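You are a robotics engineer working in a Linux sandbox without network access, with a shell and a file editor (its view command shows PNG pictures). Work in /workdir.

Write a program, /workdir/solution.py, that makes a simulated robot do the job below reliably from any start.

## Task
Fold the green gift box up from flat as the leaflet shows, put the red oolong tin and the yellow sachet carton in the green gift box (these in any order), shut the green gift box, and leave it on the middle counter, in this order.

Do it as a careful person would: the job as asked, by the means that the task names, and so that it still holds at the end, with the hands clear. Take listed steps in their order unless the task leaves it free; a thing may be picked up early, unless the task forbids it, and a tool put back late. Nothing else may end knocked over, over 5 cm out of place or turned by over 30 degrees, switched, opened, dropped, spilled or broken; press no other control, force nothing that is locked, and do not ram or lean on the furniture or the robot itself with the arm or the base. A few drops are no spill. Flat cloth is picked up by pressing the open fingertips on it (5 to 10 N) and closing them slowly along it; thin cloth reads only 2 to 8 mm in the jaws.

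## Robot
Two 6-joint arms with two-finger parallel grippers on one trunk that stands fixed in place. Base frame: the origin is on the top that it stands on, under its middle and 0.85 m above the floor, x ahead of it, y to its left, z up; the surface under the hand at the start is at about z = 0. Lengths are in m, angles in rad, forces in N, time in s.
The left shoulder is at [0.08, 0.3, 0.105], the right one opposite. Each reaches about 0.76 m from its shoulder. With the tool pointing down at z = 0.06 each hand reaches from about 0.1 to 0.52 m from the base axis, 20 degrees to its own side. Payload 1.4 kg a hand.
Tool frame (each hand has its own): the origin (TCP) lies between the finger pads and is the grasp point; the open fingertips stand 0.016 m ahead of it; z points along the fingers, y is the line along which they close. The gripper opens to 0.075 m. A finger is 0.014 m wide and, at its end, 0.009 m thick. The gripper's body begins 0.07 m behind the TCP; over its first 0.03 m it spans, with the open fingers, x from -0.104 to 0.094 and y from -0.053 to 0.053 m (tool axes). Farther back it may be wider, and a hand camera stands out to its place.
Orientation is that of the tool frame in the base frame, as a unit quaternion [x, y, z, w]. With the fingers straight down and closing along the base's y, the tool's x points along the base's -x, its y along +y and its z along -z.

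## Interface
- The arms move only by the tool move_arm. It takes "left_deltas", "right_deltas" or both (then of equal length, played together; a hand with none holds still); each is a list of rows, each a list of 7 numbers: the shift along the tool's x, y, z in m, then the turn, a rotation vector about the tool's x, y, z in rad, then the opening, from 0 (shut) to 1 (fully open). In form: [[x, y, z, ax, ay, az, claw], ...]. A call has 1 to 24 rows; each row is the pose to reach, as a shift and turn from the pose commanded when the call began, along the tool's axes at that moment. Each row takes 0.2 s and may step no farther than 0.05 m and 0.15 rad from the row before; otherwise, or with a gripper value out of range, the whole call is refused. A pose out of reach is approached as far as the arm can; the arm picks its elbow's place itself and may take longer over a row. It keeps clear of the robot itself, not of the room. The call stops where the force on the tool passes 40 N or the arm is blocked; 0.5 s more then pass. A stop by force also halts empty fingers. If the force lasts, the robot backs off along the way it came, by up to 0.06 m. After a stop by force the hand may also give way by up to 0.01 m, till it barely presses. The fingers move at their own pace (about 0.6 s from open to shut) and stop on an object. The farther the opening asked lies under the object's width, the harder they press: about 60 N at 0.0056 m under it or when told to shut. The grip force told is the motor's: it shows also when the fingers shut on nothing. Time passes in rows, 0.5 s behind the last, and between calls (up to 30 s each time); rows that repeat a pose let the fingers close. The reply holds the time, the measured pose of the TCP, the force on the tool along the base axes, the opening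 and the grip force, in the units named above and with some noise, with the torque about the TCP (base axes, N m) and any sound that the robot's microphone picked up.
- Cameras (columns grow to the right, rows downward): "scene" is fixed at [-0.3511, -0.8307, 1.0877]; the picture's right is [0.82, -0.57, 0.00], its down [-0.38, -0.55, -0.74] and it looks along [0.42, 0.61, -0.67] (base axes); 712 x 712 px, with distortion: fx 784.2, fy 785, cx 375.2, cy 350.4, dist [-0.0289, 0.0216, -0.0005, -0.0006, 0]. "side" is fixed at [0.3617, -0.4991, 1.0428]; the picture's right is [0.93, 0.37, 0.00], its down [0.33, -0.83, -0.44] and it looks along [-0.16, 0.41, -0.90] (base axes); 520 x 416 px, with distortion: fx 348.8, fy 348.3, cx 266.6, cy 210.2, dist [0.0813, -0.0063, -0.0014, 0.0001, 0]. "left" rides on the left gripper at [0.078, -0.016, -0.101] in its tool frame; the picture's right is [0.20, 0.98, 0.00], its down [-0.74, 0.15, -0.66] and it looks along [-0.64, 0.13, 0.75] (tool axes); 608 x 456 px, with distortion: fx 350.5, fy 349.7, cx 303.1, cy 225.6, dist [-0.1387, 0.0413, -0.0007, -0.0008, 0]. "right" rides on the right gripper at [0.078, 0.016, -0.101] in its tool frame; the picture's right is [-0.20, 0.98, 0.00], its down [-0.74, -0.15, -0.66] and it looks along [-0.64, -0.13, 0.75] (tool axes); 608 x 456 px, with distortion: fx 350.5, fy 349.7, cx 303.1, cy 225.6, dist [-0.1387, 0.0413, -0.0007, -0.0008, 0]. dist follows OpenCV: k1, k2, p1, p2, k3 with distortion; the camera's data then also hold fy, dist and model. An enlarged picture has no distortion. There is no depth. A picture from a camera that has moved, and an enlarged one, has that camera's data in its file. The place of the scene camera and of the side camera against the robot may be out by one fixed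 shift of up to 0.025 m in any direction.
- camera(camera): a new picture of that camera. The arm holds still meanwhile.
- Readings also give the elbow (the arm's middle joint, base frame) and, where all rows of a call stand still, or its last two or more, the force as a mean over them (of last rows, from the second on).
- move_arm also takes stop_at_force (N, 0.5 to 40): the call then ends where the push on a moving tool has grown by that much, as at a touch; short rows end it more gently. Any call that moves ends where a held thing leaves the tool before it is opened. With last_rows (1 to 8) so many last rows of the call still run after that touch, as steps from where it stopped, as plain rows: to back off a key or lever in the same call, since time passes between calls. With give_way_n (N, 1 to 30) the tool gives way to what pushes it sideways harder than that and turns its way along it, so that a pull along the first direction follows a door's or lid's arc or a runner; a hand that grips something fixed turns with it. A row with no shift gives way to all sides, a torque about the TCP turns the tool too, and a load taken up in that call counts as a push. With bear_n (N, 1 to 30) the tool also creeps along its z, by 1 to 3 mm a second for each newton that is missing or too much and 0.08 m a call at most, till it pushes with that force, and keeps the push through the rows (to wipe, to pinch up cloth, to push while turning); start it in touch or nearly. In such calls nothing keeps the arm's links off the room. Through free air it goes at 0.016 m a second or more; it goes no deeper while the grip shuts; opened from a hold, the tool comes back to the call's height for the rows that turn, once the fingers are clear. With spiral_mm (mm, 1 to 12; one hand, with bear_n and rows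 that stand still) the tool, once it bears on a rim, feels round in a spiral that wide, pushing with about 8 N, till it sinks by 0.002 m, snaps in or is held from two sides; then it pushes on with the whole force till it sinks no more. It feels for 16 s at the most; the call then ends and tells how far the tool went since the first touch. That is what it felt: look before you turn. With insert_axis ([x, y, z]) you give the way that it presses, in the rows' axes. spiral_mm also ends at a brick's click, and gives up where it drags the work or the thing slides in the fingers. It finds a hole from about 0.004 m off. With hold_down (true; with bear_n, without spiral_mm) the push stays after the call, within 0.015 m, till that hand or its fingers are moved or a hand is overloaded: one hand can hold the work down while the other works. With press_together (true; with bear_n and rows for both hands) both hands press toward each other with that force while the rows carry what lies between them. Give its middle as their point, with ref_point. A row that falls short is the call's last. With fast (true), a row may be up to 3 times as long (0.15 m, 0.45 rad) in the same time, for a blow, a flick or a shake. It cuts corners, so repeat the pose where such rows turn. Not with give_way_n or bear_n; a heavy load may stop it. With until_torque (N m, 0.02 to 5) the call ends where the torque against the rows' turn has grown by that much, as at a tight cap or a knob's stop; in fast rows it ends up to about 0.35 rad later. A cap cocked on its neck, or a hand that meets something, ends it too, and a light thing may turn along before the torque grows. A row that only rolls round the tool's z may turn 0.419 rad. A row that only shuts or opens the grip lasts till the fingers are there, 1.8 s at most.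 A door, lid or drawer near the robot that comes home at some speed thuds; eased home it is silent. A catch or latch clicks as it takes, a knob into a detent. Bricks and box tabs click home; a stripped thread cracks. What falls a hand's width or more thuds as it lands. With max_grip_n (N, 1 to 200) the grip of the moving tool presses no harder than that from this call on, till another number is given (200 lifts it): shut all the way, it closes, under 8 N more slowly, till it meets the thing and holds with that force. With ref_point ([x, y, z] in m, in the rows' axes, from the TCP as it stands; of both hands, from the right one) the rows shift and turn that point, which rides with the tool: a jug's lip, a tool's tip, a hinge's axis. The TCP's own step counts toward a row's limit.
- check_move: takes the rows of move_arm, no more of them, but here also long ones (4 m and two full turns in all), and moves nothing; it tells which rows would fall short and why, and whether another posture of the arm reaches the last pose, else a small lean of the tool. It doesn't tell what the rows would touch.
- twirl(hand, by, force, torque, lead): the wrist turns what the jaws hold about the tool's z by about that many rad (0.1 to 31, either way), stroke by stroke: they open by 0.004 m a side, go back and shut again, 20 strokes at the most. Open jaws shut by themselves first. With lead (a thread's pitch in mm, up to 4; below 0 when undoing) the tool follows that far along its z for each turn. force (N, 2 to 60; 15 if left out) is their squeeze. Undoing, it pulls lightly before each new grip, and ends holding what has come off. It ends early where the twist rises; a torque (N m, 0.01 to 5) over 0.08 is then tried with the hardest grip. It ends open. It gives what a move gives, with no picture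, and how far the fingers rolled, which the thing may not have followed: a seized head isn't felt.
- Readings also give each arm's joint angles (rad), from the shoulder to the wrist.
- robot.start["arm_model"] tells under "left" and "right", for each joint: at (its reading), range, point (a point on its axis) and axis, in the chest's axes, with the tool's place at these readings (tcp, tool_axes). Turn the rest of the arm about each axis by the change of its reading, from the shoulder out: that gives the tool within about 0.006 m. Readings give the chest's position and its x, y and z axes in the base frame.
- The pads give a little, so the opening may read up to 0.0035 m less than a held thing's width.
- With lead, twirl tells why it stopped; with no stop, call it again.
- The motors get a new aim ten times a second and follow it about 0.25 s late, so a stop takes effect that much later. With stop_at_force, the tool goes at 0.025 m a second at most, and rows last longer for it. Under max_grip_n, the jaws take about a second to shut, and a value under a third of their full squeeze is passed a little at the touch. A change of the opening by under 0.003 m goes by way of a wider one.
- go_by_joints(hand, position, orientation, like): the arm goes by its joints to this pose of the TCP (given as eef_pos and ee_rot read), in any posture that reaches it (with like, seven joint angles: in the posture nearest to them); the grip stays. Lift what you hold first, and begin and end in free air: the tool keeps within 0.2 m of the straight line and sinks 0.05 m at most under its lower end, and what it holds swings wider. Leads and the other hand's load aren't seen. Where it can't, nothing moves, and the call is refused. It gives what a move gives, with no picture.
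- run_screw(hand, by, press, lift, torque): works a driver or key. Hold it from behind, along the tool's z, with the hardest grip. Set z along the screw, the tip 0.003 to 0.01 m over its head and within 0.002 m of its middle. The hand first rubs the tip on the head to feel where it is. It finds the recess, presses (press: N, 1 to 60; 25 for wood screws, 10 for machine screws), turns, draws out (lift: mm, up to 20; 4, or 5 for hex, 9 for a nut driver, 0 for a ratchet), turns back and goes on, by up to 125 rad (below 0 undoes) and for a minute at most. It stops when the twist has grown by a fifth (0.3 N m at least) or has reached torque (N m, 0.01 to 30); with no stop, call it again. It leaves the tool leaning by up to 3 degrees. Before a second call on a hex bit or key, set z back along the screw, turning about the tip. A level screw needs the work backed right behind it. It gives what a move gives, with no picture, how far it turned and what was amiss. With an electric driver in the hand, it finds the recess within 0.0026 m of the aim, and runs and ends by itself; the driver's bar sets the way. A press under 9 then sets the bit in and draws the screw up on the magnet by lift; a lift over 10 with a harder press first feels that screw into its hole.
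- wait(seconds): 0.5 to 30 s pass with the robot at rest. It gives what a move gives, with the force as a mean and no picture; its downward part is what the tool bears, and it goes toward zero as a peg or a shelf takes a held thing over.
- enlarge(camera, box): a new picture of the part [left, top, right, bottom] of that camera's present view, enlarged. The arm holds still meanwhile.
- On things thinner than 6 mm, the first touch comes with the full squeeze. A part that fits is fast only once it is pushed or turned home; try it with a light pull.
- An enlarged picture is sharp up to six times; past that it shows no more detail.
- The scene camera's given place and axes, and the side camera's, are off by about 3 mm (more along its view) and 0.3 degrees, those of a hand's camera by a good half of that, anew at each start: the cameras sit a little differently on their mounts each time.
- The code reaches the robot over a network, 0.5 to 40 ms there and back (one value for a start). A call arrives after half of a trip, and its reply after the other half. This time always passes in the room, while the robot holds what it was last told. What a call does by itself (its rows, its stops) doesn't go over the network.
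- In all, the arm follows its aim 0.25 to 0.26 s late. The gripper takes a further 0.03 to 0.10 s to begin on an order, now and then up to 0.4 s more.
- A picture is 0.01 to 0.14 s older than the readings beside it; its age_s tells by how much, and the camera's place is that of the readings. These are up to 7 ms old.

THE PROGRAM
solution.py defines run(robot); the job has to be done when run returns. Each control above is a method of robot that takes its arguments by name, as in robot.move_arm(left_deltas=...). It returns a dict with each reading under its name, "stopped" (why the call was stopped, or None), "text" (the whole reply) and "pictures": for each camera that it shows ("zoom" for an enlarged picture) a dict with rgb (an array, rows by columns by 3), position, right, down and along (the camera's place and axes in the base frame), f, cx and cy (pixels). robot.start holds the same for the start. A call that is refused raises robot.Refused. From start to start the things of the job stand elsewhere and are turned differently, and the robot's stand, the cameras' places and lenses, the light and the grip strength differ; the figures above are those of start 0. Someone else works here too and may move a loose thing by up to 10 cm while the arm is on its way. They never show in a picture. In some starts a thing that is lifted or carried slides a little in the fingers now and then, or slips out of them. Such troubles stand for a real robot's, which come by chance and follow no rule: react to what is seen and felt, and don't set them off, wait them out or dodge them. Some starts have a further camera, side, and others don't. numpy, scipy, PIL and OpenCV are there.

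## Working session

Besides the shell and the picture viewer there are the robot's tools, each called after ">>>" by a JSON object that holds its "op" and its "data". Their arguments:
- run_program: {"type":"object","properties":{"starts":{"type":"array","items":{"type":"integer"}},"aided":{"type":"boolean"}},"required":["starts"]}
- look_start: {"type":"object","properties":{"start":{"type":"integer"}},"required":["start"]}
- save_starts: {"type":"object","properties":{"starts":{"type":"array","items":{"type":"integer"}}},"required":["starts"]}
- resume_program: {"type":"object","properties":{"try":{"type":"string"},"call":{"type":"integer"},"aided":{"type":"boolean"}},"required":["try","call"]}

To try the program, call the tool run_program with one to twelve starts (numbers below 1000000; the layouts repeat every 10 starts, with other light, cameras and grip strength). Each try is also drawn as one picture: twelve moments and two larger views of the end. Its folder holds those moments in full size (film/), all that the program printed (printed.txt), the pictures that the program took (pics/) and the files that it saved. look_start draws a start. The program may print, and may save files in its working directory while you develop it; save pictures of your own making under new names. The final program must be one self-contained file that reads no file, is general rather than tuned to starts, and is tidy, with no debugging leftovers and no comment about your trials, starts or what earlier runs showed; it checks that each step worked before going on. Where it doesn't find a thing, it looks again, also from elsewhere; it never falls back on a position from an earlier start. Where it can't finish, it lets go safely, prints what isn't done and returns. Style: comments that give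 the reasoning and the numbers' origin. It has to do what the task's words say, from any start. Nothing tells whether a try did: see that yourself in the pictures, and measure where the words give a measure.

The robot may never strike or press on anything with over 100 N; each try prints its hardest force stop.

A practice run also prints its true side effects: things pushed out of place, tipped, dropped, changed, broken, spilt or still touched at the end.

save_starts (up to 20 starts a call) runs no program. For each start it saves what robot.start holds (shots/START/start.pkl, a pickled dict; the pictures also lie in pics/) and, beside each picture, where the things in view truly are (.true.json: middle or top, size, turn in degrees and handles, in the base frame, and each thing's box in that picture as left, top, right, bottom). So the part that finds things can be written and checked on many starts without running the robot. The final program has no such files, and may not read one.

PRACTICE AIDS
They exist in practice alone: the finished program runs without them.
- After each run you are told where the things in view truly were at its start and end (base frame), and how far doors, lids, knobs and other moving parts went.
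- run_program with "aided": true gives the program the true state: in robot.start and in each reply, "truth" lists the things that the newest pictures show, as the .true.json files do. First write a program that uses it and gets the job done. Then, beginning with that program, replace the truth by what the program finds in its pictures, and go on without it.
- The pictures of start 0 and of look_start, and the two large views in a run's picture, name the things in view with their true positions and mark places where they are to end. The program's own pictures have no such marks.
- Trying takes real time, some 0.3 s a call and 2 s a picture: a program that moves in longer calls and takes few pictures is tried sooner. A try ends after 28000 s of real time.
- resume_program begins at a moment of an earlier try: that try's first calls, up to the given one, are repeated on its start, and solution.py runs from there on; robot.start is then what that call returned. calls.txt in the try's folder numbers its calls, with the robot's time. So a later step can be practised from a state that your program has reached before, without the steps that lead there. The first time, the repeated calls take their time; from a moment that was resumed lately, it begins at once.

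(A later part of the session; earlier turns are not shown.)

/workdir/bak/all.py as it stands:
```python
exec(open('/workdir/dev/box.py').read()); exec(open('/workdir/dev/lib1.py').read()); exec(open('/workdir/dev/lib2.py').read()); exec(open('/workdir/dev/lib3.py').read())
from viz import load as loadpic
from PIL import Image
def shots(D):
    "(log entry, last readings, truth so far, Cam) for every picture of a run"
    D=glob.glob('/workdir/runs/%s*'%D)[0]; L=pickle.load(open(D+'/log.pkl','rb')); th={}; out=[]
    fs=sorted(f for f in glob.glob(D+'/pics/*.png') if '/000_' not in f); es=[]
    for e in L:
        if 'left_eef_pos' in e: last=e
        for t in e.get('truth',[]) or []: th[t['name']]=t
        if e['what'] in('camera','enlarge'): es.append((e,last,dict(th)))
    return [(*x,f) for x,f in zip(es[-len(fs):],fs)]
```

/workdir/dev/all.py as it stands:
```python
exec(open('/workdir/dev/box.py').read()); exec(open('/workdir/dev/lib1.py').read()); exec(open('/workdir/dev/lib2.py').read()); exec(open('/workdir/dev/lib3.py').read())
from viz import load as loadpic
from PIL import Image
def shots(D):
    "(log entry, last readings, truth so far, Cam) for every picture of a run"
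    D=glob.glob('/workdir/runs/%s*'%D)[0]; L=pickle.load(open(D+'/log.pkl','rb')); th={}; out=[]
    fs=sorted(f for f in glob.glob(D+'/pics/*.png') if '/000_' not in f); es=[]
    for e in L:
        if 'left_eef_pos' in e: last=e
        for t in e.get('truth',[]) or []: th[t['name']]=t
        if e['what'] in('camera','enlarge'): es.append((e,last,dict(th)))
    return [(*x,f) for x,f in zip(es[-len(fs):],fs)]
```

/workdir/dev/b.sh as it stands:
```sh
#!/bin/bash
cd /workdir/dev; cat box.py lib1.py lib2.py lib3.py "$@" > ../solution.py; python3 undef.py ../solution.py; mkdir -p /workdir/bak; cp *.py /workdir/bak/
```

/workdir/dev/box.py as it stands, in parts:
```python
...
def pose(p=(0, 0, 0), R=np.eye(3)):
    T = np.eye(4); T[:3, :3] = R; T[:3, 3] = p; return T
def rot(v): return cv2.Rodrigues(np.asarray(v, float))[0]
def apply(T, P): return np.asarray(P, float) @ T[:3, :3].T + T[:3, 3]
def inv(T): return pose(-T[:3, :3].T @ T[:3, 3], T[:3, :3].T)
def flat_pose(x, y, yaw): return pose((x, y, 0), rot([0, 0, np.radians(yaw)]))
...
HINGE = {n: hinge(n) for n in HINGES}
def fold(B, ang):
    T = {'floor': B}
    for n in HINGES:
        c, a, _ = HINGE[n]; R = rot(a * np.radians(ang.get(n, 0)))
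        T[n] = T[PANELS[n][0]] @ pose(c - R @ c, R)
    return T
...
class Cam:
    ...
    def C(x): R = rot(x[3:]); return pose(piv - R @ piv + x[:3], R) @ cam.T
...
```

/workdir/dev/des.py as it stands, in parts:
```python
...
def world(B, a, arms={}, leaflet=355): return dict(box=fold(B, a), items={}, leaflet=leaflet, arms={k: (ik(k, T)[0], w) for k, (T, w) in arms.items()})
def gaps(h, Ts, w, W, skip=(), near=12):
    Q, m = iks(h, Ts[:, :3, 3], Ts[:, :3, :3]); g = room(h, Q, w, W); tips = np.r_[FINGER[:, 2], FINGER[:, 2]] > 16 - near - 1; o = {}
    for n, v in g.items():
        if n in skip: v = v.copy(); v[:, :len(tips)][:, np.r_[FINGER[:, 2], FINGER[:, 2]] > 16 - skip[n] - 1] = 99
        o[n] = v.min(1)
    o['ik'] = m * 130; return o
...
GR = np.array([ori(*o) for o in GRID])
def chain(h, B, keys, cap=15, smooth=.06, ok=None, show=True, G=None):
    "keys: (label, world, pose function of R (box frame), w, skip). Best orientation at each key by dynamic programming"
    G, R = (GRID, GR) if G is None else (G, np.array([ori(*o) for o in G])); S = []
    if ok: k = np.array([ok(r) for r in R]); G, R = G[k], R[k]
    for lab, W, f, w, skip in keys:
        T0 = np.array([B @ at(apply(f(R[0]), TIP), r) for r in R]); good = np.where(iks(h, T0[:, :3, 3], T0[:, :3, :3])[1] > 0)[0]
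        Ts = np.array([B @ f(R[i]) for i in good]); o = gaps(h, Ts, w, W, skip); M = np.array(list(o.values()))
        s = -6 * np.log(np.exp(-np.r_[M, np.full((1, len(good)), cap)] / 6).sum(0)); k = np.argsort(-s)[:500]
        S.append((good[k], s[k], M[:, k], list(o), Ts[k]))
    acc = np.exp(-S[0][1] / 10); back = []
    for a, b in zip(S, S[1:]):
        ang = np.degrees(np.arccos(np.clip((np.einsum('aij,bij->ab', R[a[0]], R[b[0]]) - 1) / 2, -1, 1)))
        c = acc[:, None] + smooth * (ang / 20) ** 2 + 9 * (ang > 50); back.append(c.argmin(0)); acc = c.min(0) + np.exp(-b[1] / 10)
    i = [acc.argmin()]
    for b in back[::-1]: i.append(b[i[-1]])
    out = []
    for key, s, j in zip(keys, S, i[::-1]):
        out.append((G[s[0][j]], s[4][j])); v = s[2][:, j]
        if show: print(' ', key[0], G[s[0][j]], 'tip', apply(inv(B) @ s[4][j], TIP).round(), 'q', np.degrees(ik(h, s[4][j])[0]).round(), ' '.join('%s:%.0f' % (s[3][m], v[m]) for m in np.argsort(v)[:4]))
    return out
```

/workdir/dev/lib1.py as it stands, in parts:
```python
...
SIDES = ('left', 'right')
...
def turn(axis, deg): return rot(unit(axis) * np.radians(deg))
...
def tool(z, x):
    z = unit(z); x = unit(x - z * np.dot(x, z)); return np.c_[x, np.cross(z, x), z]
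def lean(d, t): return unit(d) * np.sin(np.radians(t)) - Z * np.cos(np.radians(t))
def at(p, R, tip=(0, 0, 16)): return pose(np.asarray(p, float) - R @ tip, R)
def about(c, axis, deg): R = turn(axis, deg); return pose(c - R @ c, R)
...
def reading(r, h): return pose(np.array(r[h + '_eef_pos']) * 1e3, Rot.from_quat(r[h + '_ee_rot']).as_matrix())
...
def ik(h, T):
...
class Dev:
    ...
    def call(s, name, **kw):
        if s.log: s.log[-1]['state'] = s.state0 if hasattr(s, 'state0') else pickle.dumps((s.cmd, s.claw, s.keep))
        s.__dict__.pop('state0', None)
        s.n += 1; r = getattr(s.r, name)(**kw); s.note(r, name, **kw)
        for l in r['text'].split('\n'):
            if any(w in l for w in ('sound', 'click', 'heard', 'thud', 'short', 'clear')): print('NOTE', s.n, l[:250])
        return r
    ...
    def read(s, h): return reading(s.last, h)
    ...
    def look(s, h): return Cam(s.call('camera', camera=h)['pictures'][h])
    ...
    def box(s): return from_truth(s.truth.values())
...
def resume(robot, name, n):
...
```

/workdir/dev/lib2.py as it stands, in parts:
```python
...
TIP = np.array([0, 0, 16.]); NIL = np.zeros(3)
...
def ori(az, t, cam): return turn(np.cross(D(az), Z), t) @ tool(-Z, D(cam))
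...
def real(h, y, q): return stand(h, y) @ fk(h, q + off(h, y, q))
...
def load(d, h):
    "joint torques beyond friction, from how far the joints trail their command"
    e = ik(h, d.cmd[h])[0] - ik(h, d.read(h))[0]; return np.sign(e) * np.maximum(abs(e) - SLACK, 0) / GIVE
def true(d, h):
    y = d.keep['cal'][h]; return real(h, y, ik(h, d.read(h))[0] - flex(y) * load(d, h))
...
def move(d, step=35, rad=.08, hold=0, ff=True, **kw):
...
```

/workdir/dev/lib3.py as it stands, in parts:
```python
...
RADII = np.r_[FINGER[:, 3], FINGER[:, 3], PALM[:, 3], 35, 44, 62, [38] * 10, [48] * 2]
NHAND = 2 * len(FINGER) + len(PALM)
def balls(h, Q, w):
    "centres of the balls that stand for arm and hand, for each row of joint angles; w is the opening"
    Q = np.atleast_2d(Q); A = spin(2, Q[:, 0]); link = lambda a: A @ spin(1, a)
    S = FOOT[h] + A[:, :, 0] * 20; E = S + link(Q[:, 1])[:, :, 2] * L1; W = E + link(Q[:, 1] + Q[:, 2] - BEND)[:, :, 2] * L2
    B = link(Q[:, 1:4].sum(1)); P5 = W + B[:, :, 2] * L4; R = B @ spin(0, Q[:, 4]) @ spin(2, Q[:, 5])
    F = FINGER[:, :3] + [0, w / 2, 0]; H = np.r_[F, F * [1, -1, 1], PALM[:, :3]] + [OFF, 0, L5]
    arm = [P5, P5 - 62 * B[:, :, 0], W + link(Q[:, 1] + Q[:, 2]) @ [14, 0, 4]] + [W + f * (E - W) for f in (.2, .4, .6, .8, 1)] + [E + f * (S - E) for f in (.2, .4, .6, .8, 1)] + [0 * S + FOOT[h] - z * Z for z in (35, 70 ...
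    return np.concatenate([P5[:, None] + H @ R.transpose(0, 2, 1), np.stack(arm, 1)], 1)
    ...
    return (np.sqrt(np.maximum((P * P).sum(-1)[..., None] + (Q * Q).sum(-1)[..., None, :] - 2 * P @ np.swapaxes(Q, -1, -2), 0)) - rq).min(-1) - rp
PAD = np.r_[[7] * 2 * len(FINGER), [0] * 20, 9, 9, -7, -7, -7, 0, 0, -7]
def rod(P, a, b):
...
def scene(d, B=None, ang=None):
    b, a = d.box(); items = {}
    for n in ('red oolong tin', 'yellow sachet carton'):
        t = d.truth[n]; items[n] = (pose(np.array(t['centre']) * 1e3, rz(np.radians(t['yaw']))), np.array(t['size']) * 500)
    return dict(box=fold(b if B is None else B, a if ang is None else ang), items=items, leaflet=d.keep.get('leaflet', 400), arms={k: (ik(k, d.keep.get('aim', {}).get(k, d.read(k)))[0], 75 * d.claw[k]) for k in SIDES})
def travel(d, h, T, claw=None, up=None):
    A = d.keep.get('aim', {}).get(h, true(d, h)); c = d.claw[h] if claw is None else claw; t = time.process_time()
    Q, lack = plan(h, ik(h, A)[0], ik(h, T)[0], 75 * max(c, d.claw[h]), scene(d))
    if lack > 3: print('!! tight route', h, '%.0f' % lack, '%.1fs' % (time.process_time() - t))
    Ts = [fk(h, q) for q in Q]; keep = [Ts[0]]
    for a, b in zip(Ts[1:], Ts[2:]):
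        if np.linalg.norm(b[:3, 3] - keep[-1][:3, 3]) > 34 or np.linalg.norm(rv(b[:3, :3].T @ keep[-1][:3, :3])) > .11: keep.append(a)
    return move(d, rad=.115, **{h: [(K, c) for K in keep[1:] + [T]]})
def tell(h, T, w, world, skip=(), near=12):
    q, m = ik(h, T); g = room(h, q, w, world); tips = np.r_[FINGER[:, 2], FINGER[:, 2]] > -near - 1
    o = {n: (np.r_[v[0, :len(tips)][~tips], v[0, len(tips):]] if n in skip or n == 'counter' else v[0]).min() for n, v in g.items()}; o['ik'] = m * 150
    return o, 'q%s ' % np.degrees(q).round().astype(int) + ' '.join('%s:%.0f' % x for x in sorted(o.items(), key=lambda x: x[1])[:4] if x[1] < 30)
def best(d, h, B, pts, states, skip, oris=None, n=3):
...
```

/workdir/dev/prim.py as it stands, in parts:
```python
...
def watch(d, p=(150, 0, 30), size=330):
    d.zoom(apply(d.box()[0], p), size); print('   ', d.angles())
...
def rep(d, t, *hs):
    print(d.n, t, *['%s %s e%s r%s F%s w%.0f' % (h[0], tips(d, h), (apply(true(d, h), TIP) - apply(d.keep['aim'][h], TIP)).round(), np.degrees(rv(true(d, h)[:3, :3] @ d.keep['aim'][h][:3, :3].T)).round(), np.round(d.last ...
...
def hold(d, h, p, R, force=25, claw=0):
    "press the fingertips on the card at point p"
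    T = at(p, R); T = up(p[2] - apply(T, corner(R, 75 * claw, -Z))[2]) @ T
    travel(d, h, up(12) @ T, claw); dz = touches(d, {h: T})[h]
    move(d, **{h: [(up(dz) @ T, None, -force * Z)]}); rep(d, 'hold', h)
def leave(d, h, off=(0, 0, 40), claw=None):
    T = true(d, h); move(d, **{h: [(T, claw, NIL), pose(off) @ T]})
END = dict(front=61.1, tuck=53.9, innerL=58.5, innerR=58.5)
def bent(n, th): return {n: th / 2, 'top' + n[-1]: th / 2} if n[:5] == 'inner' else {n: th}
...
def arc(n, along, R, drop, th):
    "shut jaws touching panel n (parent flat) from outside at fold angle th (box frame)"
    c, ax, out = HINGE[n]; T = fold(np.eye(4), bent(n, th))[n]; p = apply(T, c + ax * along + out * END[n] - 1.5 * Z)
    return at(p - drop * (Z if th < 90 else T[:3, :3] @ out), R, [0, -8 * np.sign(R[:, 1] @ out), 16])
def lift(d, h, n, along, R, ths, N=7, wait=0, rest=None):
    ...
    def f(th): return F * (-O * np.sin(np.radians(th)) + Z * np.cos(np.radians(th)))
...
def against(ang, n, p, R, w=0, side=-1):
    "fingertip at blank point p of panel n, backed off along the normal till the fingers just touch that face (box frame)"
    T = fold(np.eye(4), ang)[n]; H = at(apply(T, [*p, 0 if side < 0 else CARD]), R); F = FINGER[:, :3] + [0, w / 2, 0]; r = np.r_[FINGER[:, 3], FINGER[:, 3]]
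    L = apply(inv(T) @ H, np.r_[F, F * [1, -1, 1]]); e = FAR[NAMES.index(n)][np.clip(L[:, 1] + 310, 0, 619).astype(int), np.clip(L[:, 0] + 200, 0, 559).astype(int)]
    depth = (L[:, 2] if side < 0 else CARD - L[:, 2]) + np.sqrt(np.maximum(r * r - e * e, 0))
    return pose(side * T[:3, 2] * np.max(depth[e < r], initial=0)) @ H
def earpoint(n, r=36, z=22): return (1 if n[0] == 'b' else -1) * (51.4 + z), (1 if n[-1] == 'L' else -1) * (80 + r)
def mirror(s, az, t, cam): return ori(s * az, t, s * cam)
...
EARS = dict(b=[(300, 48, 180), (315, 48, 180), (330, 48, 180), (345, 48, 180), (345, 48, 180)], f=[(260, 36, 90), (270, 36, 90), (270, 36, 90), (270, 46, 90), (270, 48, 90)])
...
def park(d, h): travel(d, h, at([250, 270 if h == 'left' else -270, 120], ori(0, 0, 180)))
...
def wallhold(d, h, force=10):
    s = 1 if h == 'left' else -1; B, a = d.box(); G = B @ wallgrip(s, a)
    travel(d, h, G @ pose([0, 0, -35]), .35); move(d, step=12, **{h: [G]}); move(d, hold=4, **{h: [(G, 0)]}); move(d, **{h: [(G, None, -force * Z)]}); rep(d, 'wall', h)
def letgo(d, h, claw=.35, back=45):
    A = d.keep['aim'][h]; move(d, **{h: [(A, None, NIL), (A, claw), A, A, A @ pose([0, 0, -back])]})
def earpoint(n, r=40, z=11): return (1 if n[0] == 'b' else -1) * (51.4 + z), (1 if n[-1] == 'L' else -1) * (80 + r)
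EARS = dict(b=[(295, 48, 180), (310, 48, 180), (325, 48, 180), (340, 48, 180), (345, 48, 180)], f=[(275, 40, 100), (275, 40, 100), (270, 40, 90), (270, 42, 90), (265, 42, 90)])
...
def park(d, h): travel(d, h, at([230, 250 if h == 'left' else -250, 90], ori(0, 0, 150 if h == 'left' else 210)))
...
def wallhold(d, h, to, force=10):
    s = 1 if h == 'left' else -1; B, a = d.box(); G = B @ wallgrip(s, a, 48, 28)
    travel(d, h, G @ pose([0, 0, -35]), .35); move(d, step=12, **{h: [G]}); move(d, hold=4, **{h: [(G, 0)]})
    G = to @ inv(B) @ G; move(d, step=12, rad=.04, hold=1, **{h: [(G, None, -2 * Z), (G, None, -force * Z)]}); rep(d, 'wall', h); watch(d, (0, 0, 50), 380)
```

```bash
cd /workdir/dev
cat > t.py <<'E'
from des import *
L=pickle.load(open('/workdir/runs/046_start9/log.pkl','rb'))
for n in (134,147):
  d=resume(None,'046_start9',n-1); W=scene(d)
  e=[e for e in L if e['n']==n][0]; C=pickle.loads([x for x in L if x['n']==n-1][0]['state'])[0]['left']
  for r in e['kw']['left_deltas'][6:]:
    T0=C@pose(np.array(r[:3])*1e3,rot(r[3:6])); T=real('left',d.keep['cal']['left'],ik('left',T0)[0]); print(n,apply(inv(d.box()[0])@T,TIP).round(),apply(T,[78,-16,-101]).round(),tell('left',T,0,W)[1],'cmd body %.0f'%tell('left',T0,0,W)[0]['body'])
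  print(e['text'][:420]); T=real('left',d.keep['cal']['left'],ik('left',reading(e,'left'))[0]); print(apply(inv(d.box()[0])@T,TIP).round(),apply(T,[78,-16,-101]).round(),e['left_wrist_force'],e['left_wrist_torque'])
print(d.keep['cal'])
E
python3 t.py
```

```text
134 [ 95. 160.  33.] [214. 163. 116.] q[-17  -4 133  23  24 -25]  cmd body 110
134 [ 98. 142.  29.] [214. 151. 104.] q[-18  -3 137  15  26 -28] bearL:27 cmd body 103
134 [ 92. 125.  19.] [207. 143.  87.] q[-20  -2 142   4  30 -30] bearL:14 wingL:25 cmd body 88
134 [ 83. 116.  11.] [199. 140.  74.] q[-21  -1 146  -4  32 -32] bearL:2 outerL:22 counter:22 wingL:22 cmd body 75
time_s: 253.1
left_eef_pos: [0.3051, 0.0957, 0.0225]
left_ee_rot: [-0.004, 0.918, -0.349, 0.187]
left_wrist_force: [-2.1, 1.4, -2.5]
left_wrist_torque: [-0.12, -0.03, -0.02]
left_gripper_width: 0.0002
left_finger_force: 0.1
left_joint angles: [0.382, -0.061, 0.0, 2.557, -0.038, 1.087, 0.567]
left_elbow: [0.0643, 0.299, 0.3704]
right_eef_pos: [0.1826, -0.0953, 0.0517]
right_ee_rot: [0.691, -0.686, -0.168, -0.152]
righ
[ 77. 128.   7.] [195. 148.  76.] [-2.1, 1.4, -2.5] [-0.12, -0.03, -0.02]
147 [-80.  70. 110.] [ 76. 157. 133.] q[-62 -37 143  24  15 -11]  cmd body 61
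147 [-89.  62. 116.] [ 66. 147. 142.] q[-64 -36 142  24  15 -15]  cmd body 70
147 [-93.  57. 106.] [ 67. 146. 130.] q[-65 -34 143  22  15 -13]  cmd body 65
147 [-87.  68.  88.] [ 77. 157. 114.] q[-64 -34 146  21  15  -8]  cmd body 54
147 [-84.  78.  70.] [ 85. 170.  98.] q[-63 -34 148  21  15  -2] front:26 fearL:26 cmd body 42
147 [-81.  89.  52.] [ 93. 182.  84.] q[-62 -34 151  20  15   3] fearL:18 front:23 body:24 cmd body 33
147 [-79. 101.  35.] [101. 195.  70.] q[-61 -34 153  20  15   9] fearL:13 body:18 front:27 cmd body 25
147 [-78. 113.  19.] [108. 208.  58.] q[-61 -34 156  19  15  14] fearL:8 body:14 outerL:24 cmd body 20
time_s: 278.8
left_eef_pos: [0.1381, 0.0672, 0.0484]
left_ee_rot: [0.573, 0.735, -0.247, 0.265]
left_wrist_force: [-0.1, -3.5, 1.9]
left_wrist_torque: [0.11, 0.03, 0.07]
left_gripper_width: 0.0002
left_finger_force: 0.0
left_joint angles: [1.147, -0.571, 0.0, 2.667, 0.323, 1.395, -0.11]
left_elbow: [0.0109, 0.4114, 0.3275]
left hand out of reach, approached as far as the arm can: row 14 (row 14: the arm would meet th
[-82. 110.  25.] [100. 202.  66.] [-0.1, -3.5, 1.9] [0.11, 0.03, 0.07]
{'left': array([ 0.5,  0.1,  1. ,  1.6,  2.7,  0.3, -1.5, -0.5, -1.7,  0.1,  0. ,  0.5,  0.9, 10.1,  4.8, -1.3, -0.1, -1.1]), 'right': array([ -0.3,  -0.1,   0.6,  -3. ,  -1.1,   1.3,  -1.1,   0.8,  -1.2,   0. ,   0. ,   0.7,   0.7, -10.8,  -0.6,  -0.1,  -0.3,  -1. ])}
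```

```bash
cd /workdir/dev; sed -i 's/9, 9, -7, -7, -7, 0, 0, -7\]/9, 9, 15, 0, 0, 0, 0, -7]/' lib3.py
cat >> prim.py <<'E'
def wallgrip(s, a, v=48, t=28, th=81):
    c, ax, _ = HINGE['front']; return about(c, ax, th - 90) @ at([-51.4, s * v, 39], mirror(-s, 90, t, 270))
def shift(d, h, to, force=10):
    G = to @ inv(d.box()[0]) @ true(d, h); G[2, 3] = d.keep['aim'][h][2, 3]
    move(d, step=12, rad=.04, hold=1, **{h: [(G, None, -2 * Z), (G, None, -force * Z)]}); rep(d, 'shift', h)
def reach(d, h, T, off, claw=None):
    "by way of a pose that stands off, the last bit slowly"
    travel(d, h, pose(off) @ T, claw); move(d, step=6, **{h: [pose(off) @ T, T]})
def ear(d, n, top=138, wait=5):
    s = 1 if n[-1] == 'L' else -1; h = SIDES[s < 0]; B, a = d.box(); K = np.array(EARS[n[0]])
    def P(th): return B @ against({**a, n: th}, n, earpoint(n), mirror(s, *[np.interp(th, [0, 45, 90, 120, 150], k) for k in K.T]))
    def F(th): return 1.5 * fold(B, {**a, n: th})[n][:3, 2]
    reach(d, h, pose(-6 * F(a[n]) + 3 * Z) @ P(a[n]), [0, 10 * s, 18], 0)
    for x, y in ((a[n], 60), (60, top)):
        move(d, step=10, **{h: [(P(t), None, F(t)) for t in np.linspace(x, y, 7)]}); d.look(h); rep(d, n + str(y), h)
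    d.call('wait', seconds=wait)
    move(d, step=12, **{h: [(P(t), None, NIL) for t in np.linspace(top, 75, 6)] + [pose([0, 40 * s, 30]) @ P(75)]}); watch(d, (0, 0, 50), 380)
def RI(s): return lambda th: turn(Y, -np.interp(th, [45, 100], [0, 24])) @ tool(lean(-s * Y, np.interp(th, [45, 90, 144, 180], [-3, 0, 12, 8])), -X)
def RO(s): return lambda th: turn(Y, -np.interp(th, [0, 20, 50], [12, 22, 30])) @ tool(lean(-s * Y, np.interp(th, [45, 90], [-3, 15])), -X)
def jaw(s, p, tilt, w, fwd=30):
    "outer finger's pad edge at p"
    R = turn(X, -s * tilt) @ ori(0, fwd, 180); return at(p, R, [0, s * w / 2, 16])
def straddle(s, th, tilt, w, depth, u=-3):
    c, ax, out = HINGE['outer' + 'LR'[s < 0]]
    return jaw(s, apply(about(c, ax, th), [u, s * (83.3 + 61 - depth), 0]), tilt, w), w / 75
E
cat > t.py <<'E'
from des import *
END.update(outerL=66,outerR=66)
for P in ((245,-25,0),):
 B=flat_pose(*P); a=dict(front=82,back=70,tuck=50,fearL=88,bearL=88,fearR=88,bearR=88); S=[]
 for th in (0,45,90,140,178): S.append((('in',th),dict(a,**bent('innerL',th)),B@pose([0,8*(th==0),0])@arc('innerL',-25,RI(1)(th),13*(th>0),th),0,('innerL',)))
 a.update(topL=51,innerL=51)
 for th in (0,45,90): S.append((('out',th),dict(a,outerL=th),B@arc('outerL',-15,RO(1)(th),13*(th>0),th),0,('outerL','innerL','topL')))
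 for th,tilt,w,dep,phi in ((50,45,50,14,102),(70,45,50,14,102),(90,45,50,16,102),(90,20,46,20,102),(90,0,40,25,130),(90,0,25,34,160),(90,0,10,38,180)):
    S.append((('str',th,tilt,w),dict(a,outerL=th,back=78,**bent('innerL',phi)),B@straddle(1,th,tilt,w,dep)[0],w,('outerL','topL','fearL','bearL')))
 for lab,an,T,w,sk in S: print(lab,apply(inv(B)@T,TIP).round(),tell('left',T,w,world(B,an),sk,60)[1])
 d=resume(None,'046_start9',145); d.keep['leaflet']=355
 best(d,'right',B,[(0,-40,3),(10,-40,3),(10,-50,3)],[(x[1],x[2],x[3]) for x in S[4::3]+S[-1:]],('floor',),oris=[(az,t,cam) for az in (0,20,40,60,80) for t in (20,28,36) for cam in (160,180,200,220,240,260)],n=6)
E
python3 t.py
```

```text
('in', 0) [-25. 225.   0.] q[-28  -3 133  51  -3 -28] body:26
('in', 45) [-25. 201.  32.] q[-33  -3 125  59  -3 -33] 
('in', 90) [-25. 159.  52.] q[-50 -15 130  52 -15 -48] 
('in', 140) [-24. 121.  37.] q[-53 -18 138  36 -12 -48] fearL:30
('in', 178) [-25. 107.  10.] q[-56 -10 138  32 -15 -52] outerL:4 fearL:13 floor:17 front:18
('out', 0) [-15. 157.   0.] q[-45  -2 131  45 -11 -45] innerL:14 wingL:19 tuck:19
('out', 45) [-15. 139.  34.] q[-58 -10 132  45 -26 -56] innerL:27
('out', 90) [-14.  93.  53.] q[-57 -17 136  31 -15 -49] fearL:2 front:29 bearL:29
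('str', 50, 45, 50) [-3. 97. 54.] q[-38 -34 160   2  10 -56] innerL:-5 body:28
('str', 70, 45, 50) [-3. 83. 63.] q[-42 -32 157   3   7 -58] innerL:8
('str', 90, 45, 50) [-3. 67. 64.] q[-45 -29 156   1   4 -60] innerL:17
('str', 90, 20, 46) [-3. 63. 50.] q[-57 -13 136  25 -15 -58] innerL:-3 tuck:17
('str', 90, 0, 40) [-3. 65. 38.] q[-64   3 119  43 -27 -60] innerL:-3 tuck:25 front:28
('str', 90, 0, 25) [-3. 72. 29.] q[-63   2 122  41 -26 -60] innerL:2 floor:22 front:24
('str', 90, 0, 10) [-3. 80. 25.] q[-62   1 125  40 -26 -59] innerL:-1 floor:18 front:22
(-3.2, 'fearR', (10, -50, 3), (60, 36, 240))
(-3.5, 'other arm', (10, -40, 3), (60, 36, 240))
(-4.0, 'fearR', (0, -40, 3), (60, 36, 220))
(-6.2, 'wingR', (10, -50, 3), (60, 36, 220))
(-6.3, 'fearR', (10, -40, 3), (40, 36, 180))
(-6.5, 'fearR', (10, -50, 3), (40, 36, 200))
```

```bash
cd /workdir/dev; cat > t2.py <<'E'
exec(open('t.py').read().split(' for lab,an')[0])
def dp(h,T,w,k,T2,w2):
    A=balls(h,ik(h,T)[0],w)[0]; C=balls(k,ik(k,T2)[0],w2)[0]; Dm=np.linalg.norm(A[:,None]-C,axis=2)-RADII[:,None]-RADII-8; i=np.unravel_index(Dm.argmin(),Dm.shape); return '%.0f(%d,%d)'%(Dm.min(),i[0]-NHAND,i[1]-NHAND)
for p,o in (((0,-42,3),(75,22,270)),((10,-42,3),(40,30,200)),((0,-45,3),(90,26,270)),((0,-112,3),(75,30,270))):
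  H=B@at(p,ori(*o)); print(p,o,tell('right',H,0,world(B,a),('floor','outerR'),25)[1]); print('   ',[dp('left',T,w,'right',H,0) for lab,an,T,w,sk in S])
E
python3 t2.py
```

```text
(0, -42, 3) (75, 22, 270) q[ 51  -1 131  30  -9 -37] fearR:9 bearR:15 front:17 tuck:17
    ['122(1,1)', '91(1,1)', '47(1,1)', '46(1,1)', '19(1,1)', '31(1,1)', '18(1,1)', '41(1,1)', '50(-43,-49)', '35(-43,-49)', '20(-43,-49)', '11(-26,-22)', '-34(1,1)', '-32(1,1)', '-28(1,1)']
(10, -42, 3) (40, 30, 200) q[ 49  -7 139  18   4  28] fearR:2 bearR:11 wingR:14 lid:15
    ['146(1,-22)', '118(1,1)', '71(1,1)', '70(1,1)', '43(1,1)', '59(1,1)', '40(1,1)', '62(1,1)', '85(-43,-14)', '69(-43,-14)', '53(-43,-14)', '45(1,1)', '-20(1,1)', '-16(1,1)', '-10(1,1)']
(0, -45, 3) (90, 26, 270) q[ 46  -1 131  30 -18 -41] tuck:-6 fearR:4 bearR:5 front:22
    ['136(1,-25)', '107(1,1)', '73(1,1)', '73(-13,-22)', '49(1,1)', '52(1,1)', '48(1,1)', '55(-13,-22)', '61(-43,-49)', '46(-43,-49)', '30(-43,-49)', '23(-26,-22)', '-3(1,1)', '-1(1,1)', '4(1,1)']
(0, -112, 3) (75, 30, 270) q[ 35 -18 147  27 -19 -51] fearR:11 bearR:19 topR:20 innerR:26
    ['210(1,-25)', '189(1,-25)', '151(1,1)', '145(-9,-22)', '118(1,-23)', '128(1,-25)', '119(1,1)', '125(-9,-22)', '132(-43,-49)', '117(-43,-49)', '101(-43,-49)', '95(-35,-49)', '55(1,1)', '61(1,1)', '68(1,1)']
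```

```bash
cd /workdir/dev; cat >> prim.py <<'E'
def floorhold(d, h):
    s = 1 if h == 'left' else -1; B = d.box()[0]; hold(d, h, apply(B, [0, s * 42, 3]), B[:3, :3] @ mirror(-s, 80, 23, 270), force=27)
def crease(d, s):
    k = 'LR'[s < 0]; h = SIDES[s < 0]
    lift(d, h, 'inner' + k, -25 * s, RI(s), (45,), N=8)
    lift(d, h, 'inner' + k, -25 * s, RI(s), (45, 90, 140, 178), N=6, wait=4, rest=95)
    END['outer' + k] = 66.3; lift(d, h, 'outer' + k, -15 * s, RO(s), (20, 45), N=8)
    END['outer' + k] = 62.5; lift(d, h, 'outer' + k, -15 * s, RO(s), (45, 85), N=6); watch(d, (0, 0, 50), 380)
def roll(d, s, free):
    k = 'LR'[s < 0]; h = SIDES[s < 0]; B, a = d.box()
    def W(*x, F=0): T, c = straddle(s, *x); return B @ T, c, -s * F * B[:3, 1]
    T, c, _ = W(a['outer' + k] - 3, 45, 54, 14); reach(d, h, T, [0, 15 * s, 25], c)
    for ws in ([W(t, 45, 52, 14, F=2) for t in (55, 65, 75)], [W(90, 45, 52, 16, F=2)], [W(90, 20, 48, 20, F=2)], None, [W(90, 0, 42, 25, F=1)], [W(90, 0, 33, 30), W(90, 0, 25, 34)], [W(90, 0, 15, 38)], [(W(90, 0, 10, 38)[0], 0)]):
        if ws is None: free(); continue
        move(d, step=6, hold=2, **{h: ws}); d.look(h); rep(d, 'roll', h)
    watch(d, (0, 0, 50), 380)
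E
cat > e23.py <<'E'
FROM = ('044_start9', 127)
def job(d):
    for s, h in ((1, 'right'), (-1, 'left')):
        k = 'LR'[s < 0]; wallhold(d, h, flat_pose(226, -35 * s, 0)); ear(d, 'bear' + k); shift(d, h, flat_pose(252, -35 * s, 0)); d.look(h); ear(d, 'fear' + k)
        if s < 0: shift(d, h, flat_pose(245, 25, 0), 2)
        letgo(d, h)
        if s > 0: park(d, h)
    watch(d, (0, 0, 50), 380)
E
./b.sh prim.py e23.py
```

```text
built
```

>>> {"op": "resume_program", "data": {"try": "044_start9", "call": 127, "aided": true}}

```text
start 9: the program ran to its end; ended at 278 s after 20 calls; force stops 0; side effects: gift box front is still touched; picture: runs/048_start9/film.png
truly, at the start (base frame, m): green gift box middle [0.133, 0.069, 0.002], turned -102.0 degrees; red oolong tin middle [0.289, 0.321, 0.009], turned 114.0 degrees; green gift box inside top [0.137, 0.068, 0.003], turned -102.0 degrees; yellow sachet carton middle [0.372, -0.156, 0.009], turned 23.0 degrees; middle counter top [0.23, 0.02, 0.0], turned -90.0 degrees; gift box leaflet middle [0.504, 0.117, 0.133], turned -90.0 degrees; green gift box left lid wing middle [0.311, 0.128, 0.002], turned to 0.0 degrees (shut 90.0, open 0.0); green gift box left back ear middle [0.233, 0.153, 0.002], turned to 0.0 degrees (shut 90.0, open 0.0); green gift box left inner wall middle [0.17, 0.246, 0.002], turned to -0.0 degrees (shut 90.0, open 0.0); green gift box left wall top middle [0.163, 0.213, 0.002], turned to -0.0 degrees (shut 90.0, open 0.0); green gift box left outer wall middle [0.156, 0.18, 0.002], turned to -0.0 degrees (shut 90.0, open 0.0); green gift box right lid wing middle [0.273, -0.057, 0.002], turned to 0.0 degrees (shut 90.0, open 0.0); green gift box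 tuck flap middle [0.367, 0.02, 0.002], turned to -0.0 degrees (shut 90.0, open 0.0); green gift box lid middle [0.292, 0.035, 0.002], turned to -0.0 degrees (shut 90.0, open 0.0); green gift box back wall middle [0.213, 0.052, 0.002], turned to -0.0 degrees (shut 90.0, open 0.0); green gift box right back ear middle [0.191, -0.048, 0.002], turned to 0.0 degrees (shut 90.0, open 0.0)
truly, at the end (base frame, m): green gift box middle [0.243, -0.037, 0.002], turned -89.0 degrees; red oolong tin middle [0.299, 0.338, 0.009], turned 126.0 degrees; green gift box inside top [0.247, -0.037, 0.003], turned -89.0 degrees; yellow sachet carton middle [0.372, -0.156, 0.009], turned 23.0 degrees; middle counter top [0.23, 0.02, 0.0], turned -90.0 degrees; green gift box left front ear middle [0.18, 0.063, 0.03], turned to -15.7 degrees (shut 90.0, open 0.0); green gift box right front ear middle [0.187, -0.141, 0.03], turned to -10.8 degrees (shut 90.0, open 0.0); green gift box front wall middle [0.189, -0.038, 0.032], turned to 84.3 degrees (shut 90.0, open 0.0); green gift box left outer wall middle [0.241, 0.077, 0.002], turned to 0.5 degrees (shut 90.0, open 0.0); green gift box left wall top middle [0.24, 0.111, 0.002], turned to 0.1 degrees (shut 90.0, open 0.0); green gift box right outer wall middle [0.246, -0.151, 0.002], turned to 0.0 degrees (shut 90.0, open 0.0); green gift box left inner wall middle [0.239, 0.144, 0.002], turned to -0.0 degrees (shut 90.0, open 0.0); green gift box right wall top middle [0.246, -0.185, 0.002], turned to 1.0 degrees (shut 90.0, open 0.0); green gift box left back ear middle [0.28, 0.051, 0.036], turned to 71.2 degrees (shut 90.0, open 0.0); green gift box right back ear middle [0.305, -0.138, 0.029], turned to 0.1 degrees (shut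 90.0, open 0.0); green gift box back wall middle [0.303, -0.036, 0.031], turned to 73.4 degrees (shut 90.0, open 0.0)
truly, parts that move: green gift box left lid wing turns from 90 (shut) to 0 (open) degrees: 0 at the start, 0 to 105.3 on the way, 60.1 at the end; green gift box left back ear turns from 90 (shut) to 0 (open) degrees: 0 at the start, -1.4 to 123.8 on the way, 71.2 at the end; green gift box left inner wall turns from 90 (shut) to 0 (open) degrees: -0 at the start, -0 to -0 on the way, -0 at the end; green gift box left wall top turns from 90 (shut) to 0 (open) degrees: -0 at the start, -0 to 0.1 on the way, 0.1 at the end; green gift box left outer wall turns from 90 (shut) to 0 (open) degrees: -0 at the start, -0 to 0.7 on the way, 0.5 at the end; green gift box right lid wing turns from 90 (shut) to 0 (open) degrees: 0 at the start, -5.4 to 0 on the way, -5.4 at the end; green gift box tuck flap turns from 90 (shut) to 0 (open) degrees: -0 at the start, -0 to 49.8 on the way, 49.8 at the end; green gift box lid turns from 90 (shut) to 0 (open) degrees: -0 at the start, -0.2 to -0 on the way, -0.2 at the end
132 wall r [-57.8 -47.2  37.1] e[-1.  2. -1.] r[ 0.  0. -0.] F[1. 3. 4.] w2 [226. -34.   2.] 0 t0 | back=75.3 fearL=-10.8 fearR=-10.8 front=81.4 tuck=49.8 wingR=-5.4
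    [226. -34.   2.] 0 t0 | back=75.3 fearL=-10.8 fearR=-10.8 front=81.4 tuck=49.8 wingR=-5.4
137 bearL60 l [ 30.5 107.4  21.6] e[-2. -3.  2.] r[-0.  0. -1.] F[ 2.  1. -6.] w0 [221. -35.   6.] 1 t5 | back=81.4 bearL=55.1 fearL=-10.8 fearR=-10.8 front=86.7 tuck=49.8 wingR=-5.4
139 bearL138 l [19.4 71.3 19.6] e[ 0.  2. -0.] r[0. 0. 1.] F[-3.  6. -0.] w0 [226. -48.   2.] -4 t1 | back=73.5 bearL=121.2 fearL=-10.8 fearR=-10.8 front=83.6 tuck=49.8 wingL=104.0 wingR=-5.4
    [226. -48.   2.] -4 t0 | back=72.3 bearL=71.2 fearL=-10.8 fearR=-10.8 front=82.7 tuck=49.8 wingL=60.2 wingR=-5.4
143 shift r [-55.5 -48.7  36.3] e[-6. -4. -2.] r[-1.  2. -1.] F[-1.  1.  6.] w2 [243. -37.   2.] 1 t0 | back=72.3 bearL=71.2 fearL=-10.8 fearR=-10.8 front=84.3 tuck=49.8 wingL=60.1 wingR=-5.4
NOTE 147 left hand out of reach, approached as far as the arm can: row 4 (row 4: the arm would meet the robot's body; short by 0.003 m and 0.0 rad)
FAILED Short() [('run', 464), ('job', 587), ('ear', 555), ('reach', 550), ('move', 291), ('go', 223)]
```

```bash
cd /workdir/dev; python3 - <<'E'
s=open('des.py').read()
s=s.replace("o = gaps(h, Ts, w, W, skip); M","os = [gaps(h, Ts, w, V, skip) for V in (W if isinstance(W, list) else [W])]; o = {n: np.min([x[n] for x in os], 0) if n in ('wingL', 'wingR', 'tuck', 'lid') else os[0][n] for n in os[0]}; o.update(extra(h, B, Ts, lab)); M")
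s=s.replace("def chain(h, B, keys,","def chain(h, B, keys, extra=lambda *a: {},")
open('des.py','w').write(s)
E
cat > t.py <<'E'
from des import *
import sys
B=flat_pose(235,-25,0); a=dict(front=80,back=78,tuck=50)
G=np.array([(az,t,cam) for az in range(255,350,15) for t in (15,25,35,45,55) for cam in range(180,261,15)])
H=B@at([0,-52,3],ori(65,38,260)); print(tell('right',H,0,world(B,a),('floor',),25)[1])
def extra(h,B,Ts,lab): return {}
for n,a0 in (('fearL',a),('bearL',dict(a,fearL=84)),('bearL',a),('fearL',dict(a,bearL=84))):
  print(n,a0)
  chain('left',B,[(th,[world(B,{**a0,n:th,'back':b},{'right':(H,0)}) for b in (78,68,95)],lambda R,th=th:against({**a0,n:th},n,earpoint(n),R),0,{n:25 if th<70 else 60,'outerL':25,'topL':25,'floor':25,'counter':25}) for th in (0,30,60,90,120,142)],G=G,cap=25,smooth=.03)
E
time python3 t.py
```

```text
q[ 50 -18 151  10  -9 -27] fearR:2 front:5 outerR:18 tuck:25
fearL {'front': 80, 'back': 78, 'tuck': 50}
  0 [330  35 195] tip [-70. 120.   9.] q [-69. -33. 157.  28. -21. -79.] fearL:6 counter:29 body:30 innerL:30
  30 [330  35 225] tip [-41. 119.  14.] q [ -59.  -36.  159.   25.  -16. -100.] fearL:10 innerL:24 body:31 outerL:32
  60 [315  35 225] tip [-23. 108.  18.] q [-46. -31. 159.  17.  -1. -91.] fearL:11 innerL:31 body:32 front:33
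  90 [315  35 225] tip [-14.  89.  19.] q [-48. -25. 156.  14.  -2. -92.] fearL:26 wingL:26 front:29 outerL:35
  120 [300  35 240] tip [-15.  67.  19.] q [ -45.  -19.  156.    9.    8. -108.] front:19 wingL:19 fearL:22 ik:23
  142 [285  35 240] tip [-22.  54.  18.] q [ -42.  -13.  153.    9.   18. -107.] wingL:11 front:15 fearL:18 outerL:22
bearL {'front': 80, 'back': 78, 'tuck': 50, 'fearL': 84}
  0 [300  55 180] tip [ 70. 120.   9.] q [-18.  -5. 156. -18.  33. -33.] bearL:6 leaflet:12 outerL:15 innerL:15
  30 [300  55 180] tip [ 44. 120.  14.] q [-20. -13. 161. -15.  32. -34.] bearL:14 innerL:18 topL:20 outerL:20
  60 [285  55 180] tip [ 24. 108.  19.] q [-19.  -7. 155.  -7.  43. -34.] bearL:20 outerL:23 topL:23 innerL:25
  90 [285  55 195] tip [15. 86. 21.] q [-23.  -6. 158. -13.  40. -54.] fearL:12 wingL:16 outerL:25 counter:28
  120 [300  55 210] tip [17. 64. 20.] q [-35. -11. 165. -27.  20. -75.] fearL:4 wingL:4 body:9 ik:23
  142 [300  55 225] tip [25. 52. 18.] q [-36.  -5. 165. -32.  19. -91.] fearL:3 wingL:4 innerL:8 body:10
bearL {'front': 80, 'back': 78, 'tuck': 50}
  0 [300  55 180] tip [ 70. 120.   9.] q [-18.  -5. 156. -18.  33. -33.] bearL:6 leaflet:12 outerL:15 innerL:15
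  30 [300  55 180] tip [ 44. 120.  14.] q [-20. -13. 161. -15.  32. -34.] bearL:14 innerL:18 topL:20 outerL:20
  60 [285  55 180] tip [ 24. 108.  19.] q [-19.  -7. 155.  -7.  43. -34.] bearL:20 outerL:23 topL:23 innerL:25
  90 [285  55 195] tip [15. 86. 21.] q [-23.  -6. 158. -13.  40. -54.] wingL:16 outerL:25 counter:28 innerL:28
  120 [315  45 225] tip [17. 66. 20.] q [-46. -18. 160.  -7.  -1. -91.] wingL:7 fearL:8 body:30 outerL:30
  142 [300  55 225] tip [25. 52. 18.] q [-36.  -5. 165. -32.  19. -91.] wingL:4 innerL:8 body:10 counter:11
fearL {'front': 80, 'back': 78, 'tuck': 50, 'bearL': 84}
  0 [330  35 195] tip [-70. 120.   9.] q [-69. -33. 157.  28. -21. -79.] fearL:6 counter:29 body:30 innerL:30
  30 [330  35 225] tip [-41. 119.  14.] q [ -59.  -36.  159.   25.  -16. -100.] fearL:10 innerL:24 body:31 outerL:32
  60 [315  35 225] tip [-23. 108.  18.] q [-46. -31. 159.  17.  -1. -91.] fearL:11 innerL:31 bearL:31 body:32
  90 [315  35 225] tip [-14.  89.  19.] q [-48. -25. 156.  14.  -2. -92.] bearL:14 fearL:26 wingL:26 front:29
  120 [300  35 240] tip [-15.  67.  19.] q [ -45.  -19.  156.    9.    8. -108.] bearL:14 front:19 wingL:19 fearL:22
  142 [285  35 240] tip [-22.  54.  18.] q [ -42.  -13.  153.    9.   18. -107.] bearL:10 wingL:11 front:15 fearL:18
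real	0m19.155s
user	0m17.948s
sys	0m1.196s
```

```bash
cd /workdir/dev; cat > t.py <<'E'
from des import *
B=flat_pose(235,-25,0); a=dict(front=80,back=78,tuck=50)
for p,o in (([0,-52,3],(80,36,270)),([-5,-55,3],(85,36,270)),([0,-55,3],(90,40,265))):
  H=B@at(p,ori(*o)); print(p,o,tell('right',H,0,world(B,a),('floor',),25)[1])
H=B@at([-5,-55,3],ori(85,36,270))
G=np.array([(az,t,cam) for az in range(280,350,10) for t in (44,50,56) for cam in range(160,231,10)])
for n,a0 in (('bearL',dict(a,fearL=78)),('bearL',a)):
  print(n,a0)
  chain('left',B,[(th,[world(B,{**a0,n:th,'back':b},{'right':(H,0)}) for b in (78,68,95 if th<100 else 82)],lambda R,th=th:against({**a0,n:th},n,earpoint(n),R),0,{n:60,'outerL':25,'topL':25,'floor':25,'counter':25}) for th in (0,30,60,90,110,130)],G=G,cap=25,smooth=.1)
E
time python3 t.py
```

```text
[0, -52, 3] (80, 36, 270) q[ 45 -13 146  17 -20 -40] tuck:1 fearR:12 outerR:18 front:18
[-5, -55, 3] (85, 36, 270) q[ 43 -13 145  19 -23 -41] tuck:-2 fearR:13 outerR:15 front:21
[0, -55, 3] (90, 40, 265) q[ 37 -10 144  19 -31 -40] tuck:-1 outerR:14 wingR:16 lid:18
bearL {'front': 80, 'back': 78, 'tuck': 50, 'fearL': 78}
  0 [310  44 220] tip [ 75. 120.   8.] q [-22.  -8. 154.  -7.  19. -69.] wingL:18 outerL:19 topL:19 leaflet:20
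  30 [300  44 210] tip [ 44. 120.  14.] q [-21. -12. 154.   1.  26. -59.] innerL:20 wingL:23 topL:25 outerL:25
  60 [290  50 200] tip [ 24. 108.  19.] q [-20. -10. 156.  -4.  36. -53.] outerL:26 topL:26 innerL:26 wingL:27
  90 [290  56 200] tip [15. 87. 21.] q [-24.  -9. 162. -19.  36. -60.] fearL:12 body:20 wingL:21 outerL:24
  110 [290  56 200] tip [15. 71. 20.] q [-28.  -7. 161. -22.  33. -64.] fearL:9 wingL:14 body:24 outerL:24
  130 [290  56 210] tip [20. 59. 19.] q [-30.  -3. 161. -27.  32. -75.] fearL:9 wingL:9 counter:16 innerL:16
bearL {'front': 80, 'back': 78, 'tuck': 50}
  0 [310  44 230] tip [ 75. 120.   8.] q [-21.  -8. 156.  -8.  20. -78.] counter:18 outerL:19 topL:19 innerL:21
  30 [310  44 220] tip [ 45. 121.  14.] q [-25. -17. 159.  -3.  17. -71.] innerL:19 wingL:22 outerL:25 topL:25
  60 [310  44 220] tip [ 25. 109.  18.] q [-31. -22. 161.  -1.  13. -76.] body:25 wingL:26 innerL:28 outerL:29
  90 [310  44 220] tip [15. 89. 21.] q [-38. -22. 160.  -2.   8. -81.] wingL:16 body:27 fearL:28 outerL:31
  110 [300  44 220] tip [15. 73. 21.] q [-36. -15. 157.  -4.  17. -82.] wingL:17 fearL:25 outerL:28 counter:31
  130 [300  44 230] tip [20. 59. 19.] q [-38. -11. 157.  -8.  15. -94.] wingL:11 fearL:18 outerL:23 back:24
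real	0m12.037s
user	0m11.443s
sys	0m0.699s
```

```bash
cd /workdir/dev; cat >> prim.py <<'E'
EARS = dict(b=[(308, 45, 220), (308, 45, 218), (305, 45, 218), (300, 46, 222), (300, 46, 225)], f=[(325, 35, 205), (320, 35, 220), (310, 35, 225), (300, 35, 232), (290, 35, 235)])
def floorhold(d, h):
    s = 1 if h == 'left' else -1; B = d.box()[0]; hold(d, h, apply(B, [-3, s * 50, 3]), B[:3, :3] @ mirror(-s, 80, 36, 280), force=28)
E
sed -i "s/^def ear(d, n, top=138, wait=5):/def ear(d, n, top=128, wait=5):/; s/    def P(th): return B @ against({\*\*a, n: th}, n, earpoint(n), mirror/    def P(th): return B @ against({**a, n: th, 'back': 80, 'front': 83}, n, earpoint(n), mirror/" prim.py
cat > t.py <<'E'
from des import *
B=flat_pose(240,-35,0); a=dict(front=80,back=78,tuck=50); H=B@at([-3,-50,3],ori(80,36,280)); print(tell('right',H,0,world(B,a),('floor',),25)[1])
E
python3 t.py
cat > e23.py <<'E'
FROM = ('044_start9', 127)
def job(d):
    wallhold(d, 'right', flat_pose(242, -35, 0), 2); letgo(d, 'right'); floorhold(d, 'right')
    ear(d, 'bearL'); ear(d, 'fearL'); crease(d, 1)
    roll(d, 1, lambda: (leave(d, 'right', (0, -10, 15)), park(d, 'right')))
E
./b.sh prim.py e23.py
```

```text
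q[ 44 -16 148  17 -20 -50] fearR:7 tuck:8 front:14 outerR:19
built
```

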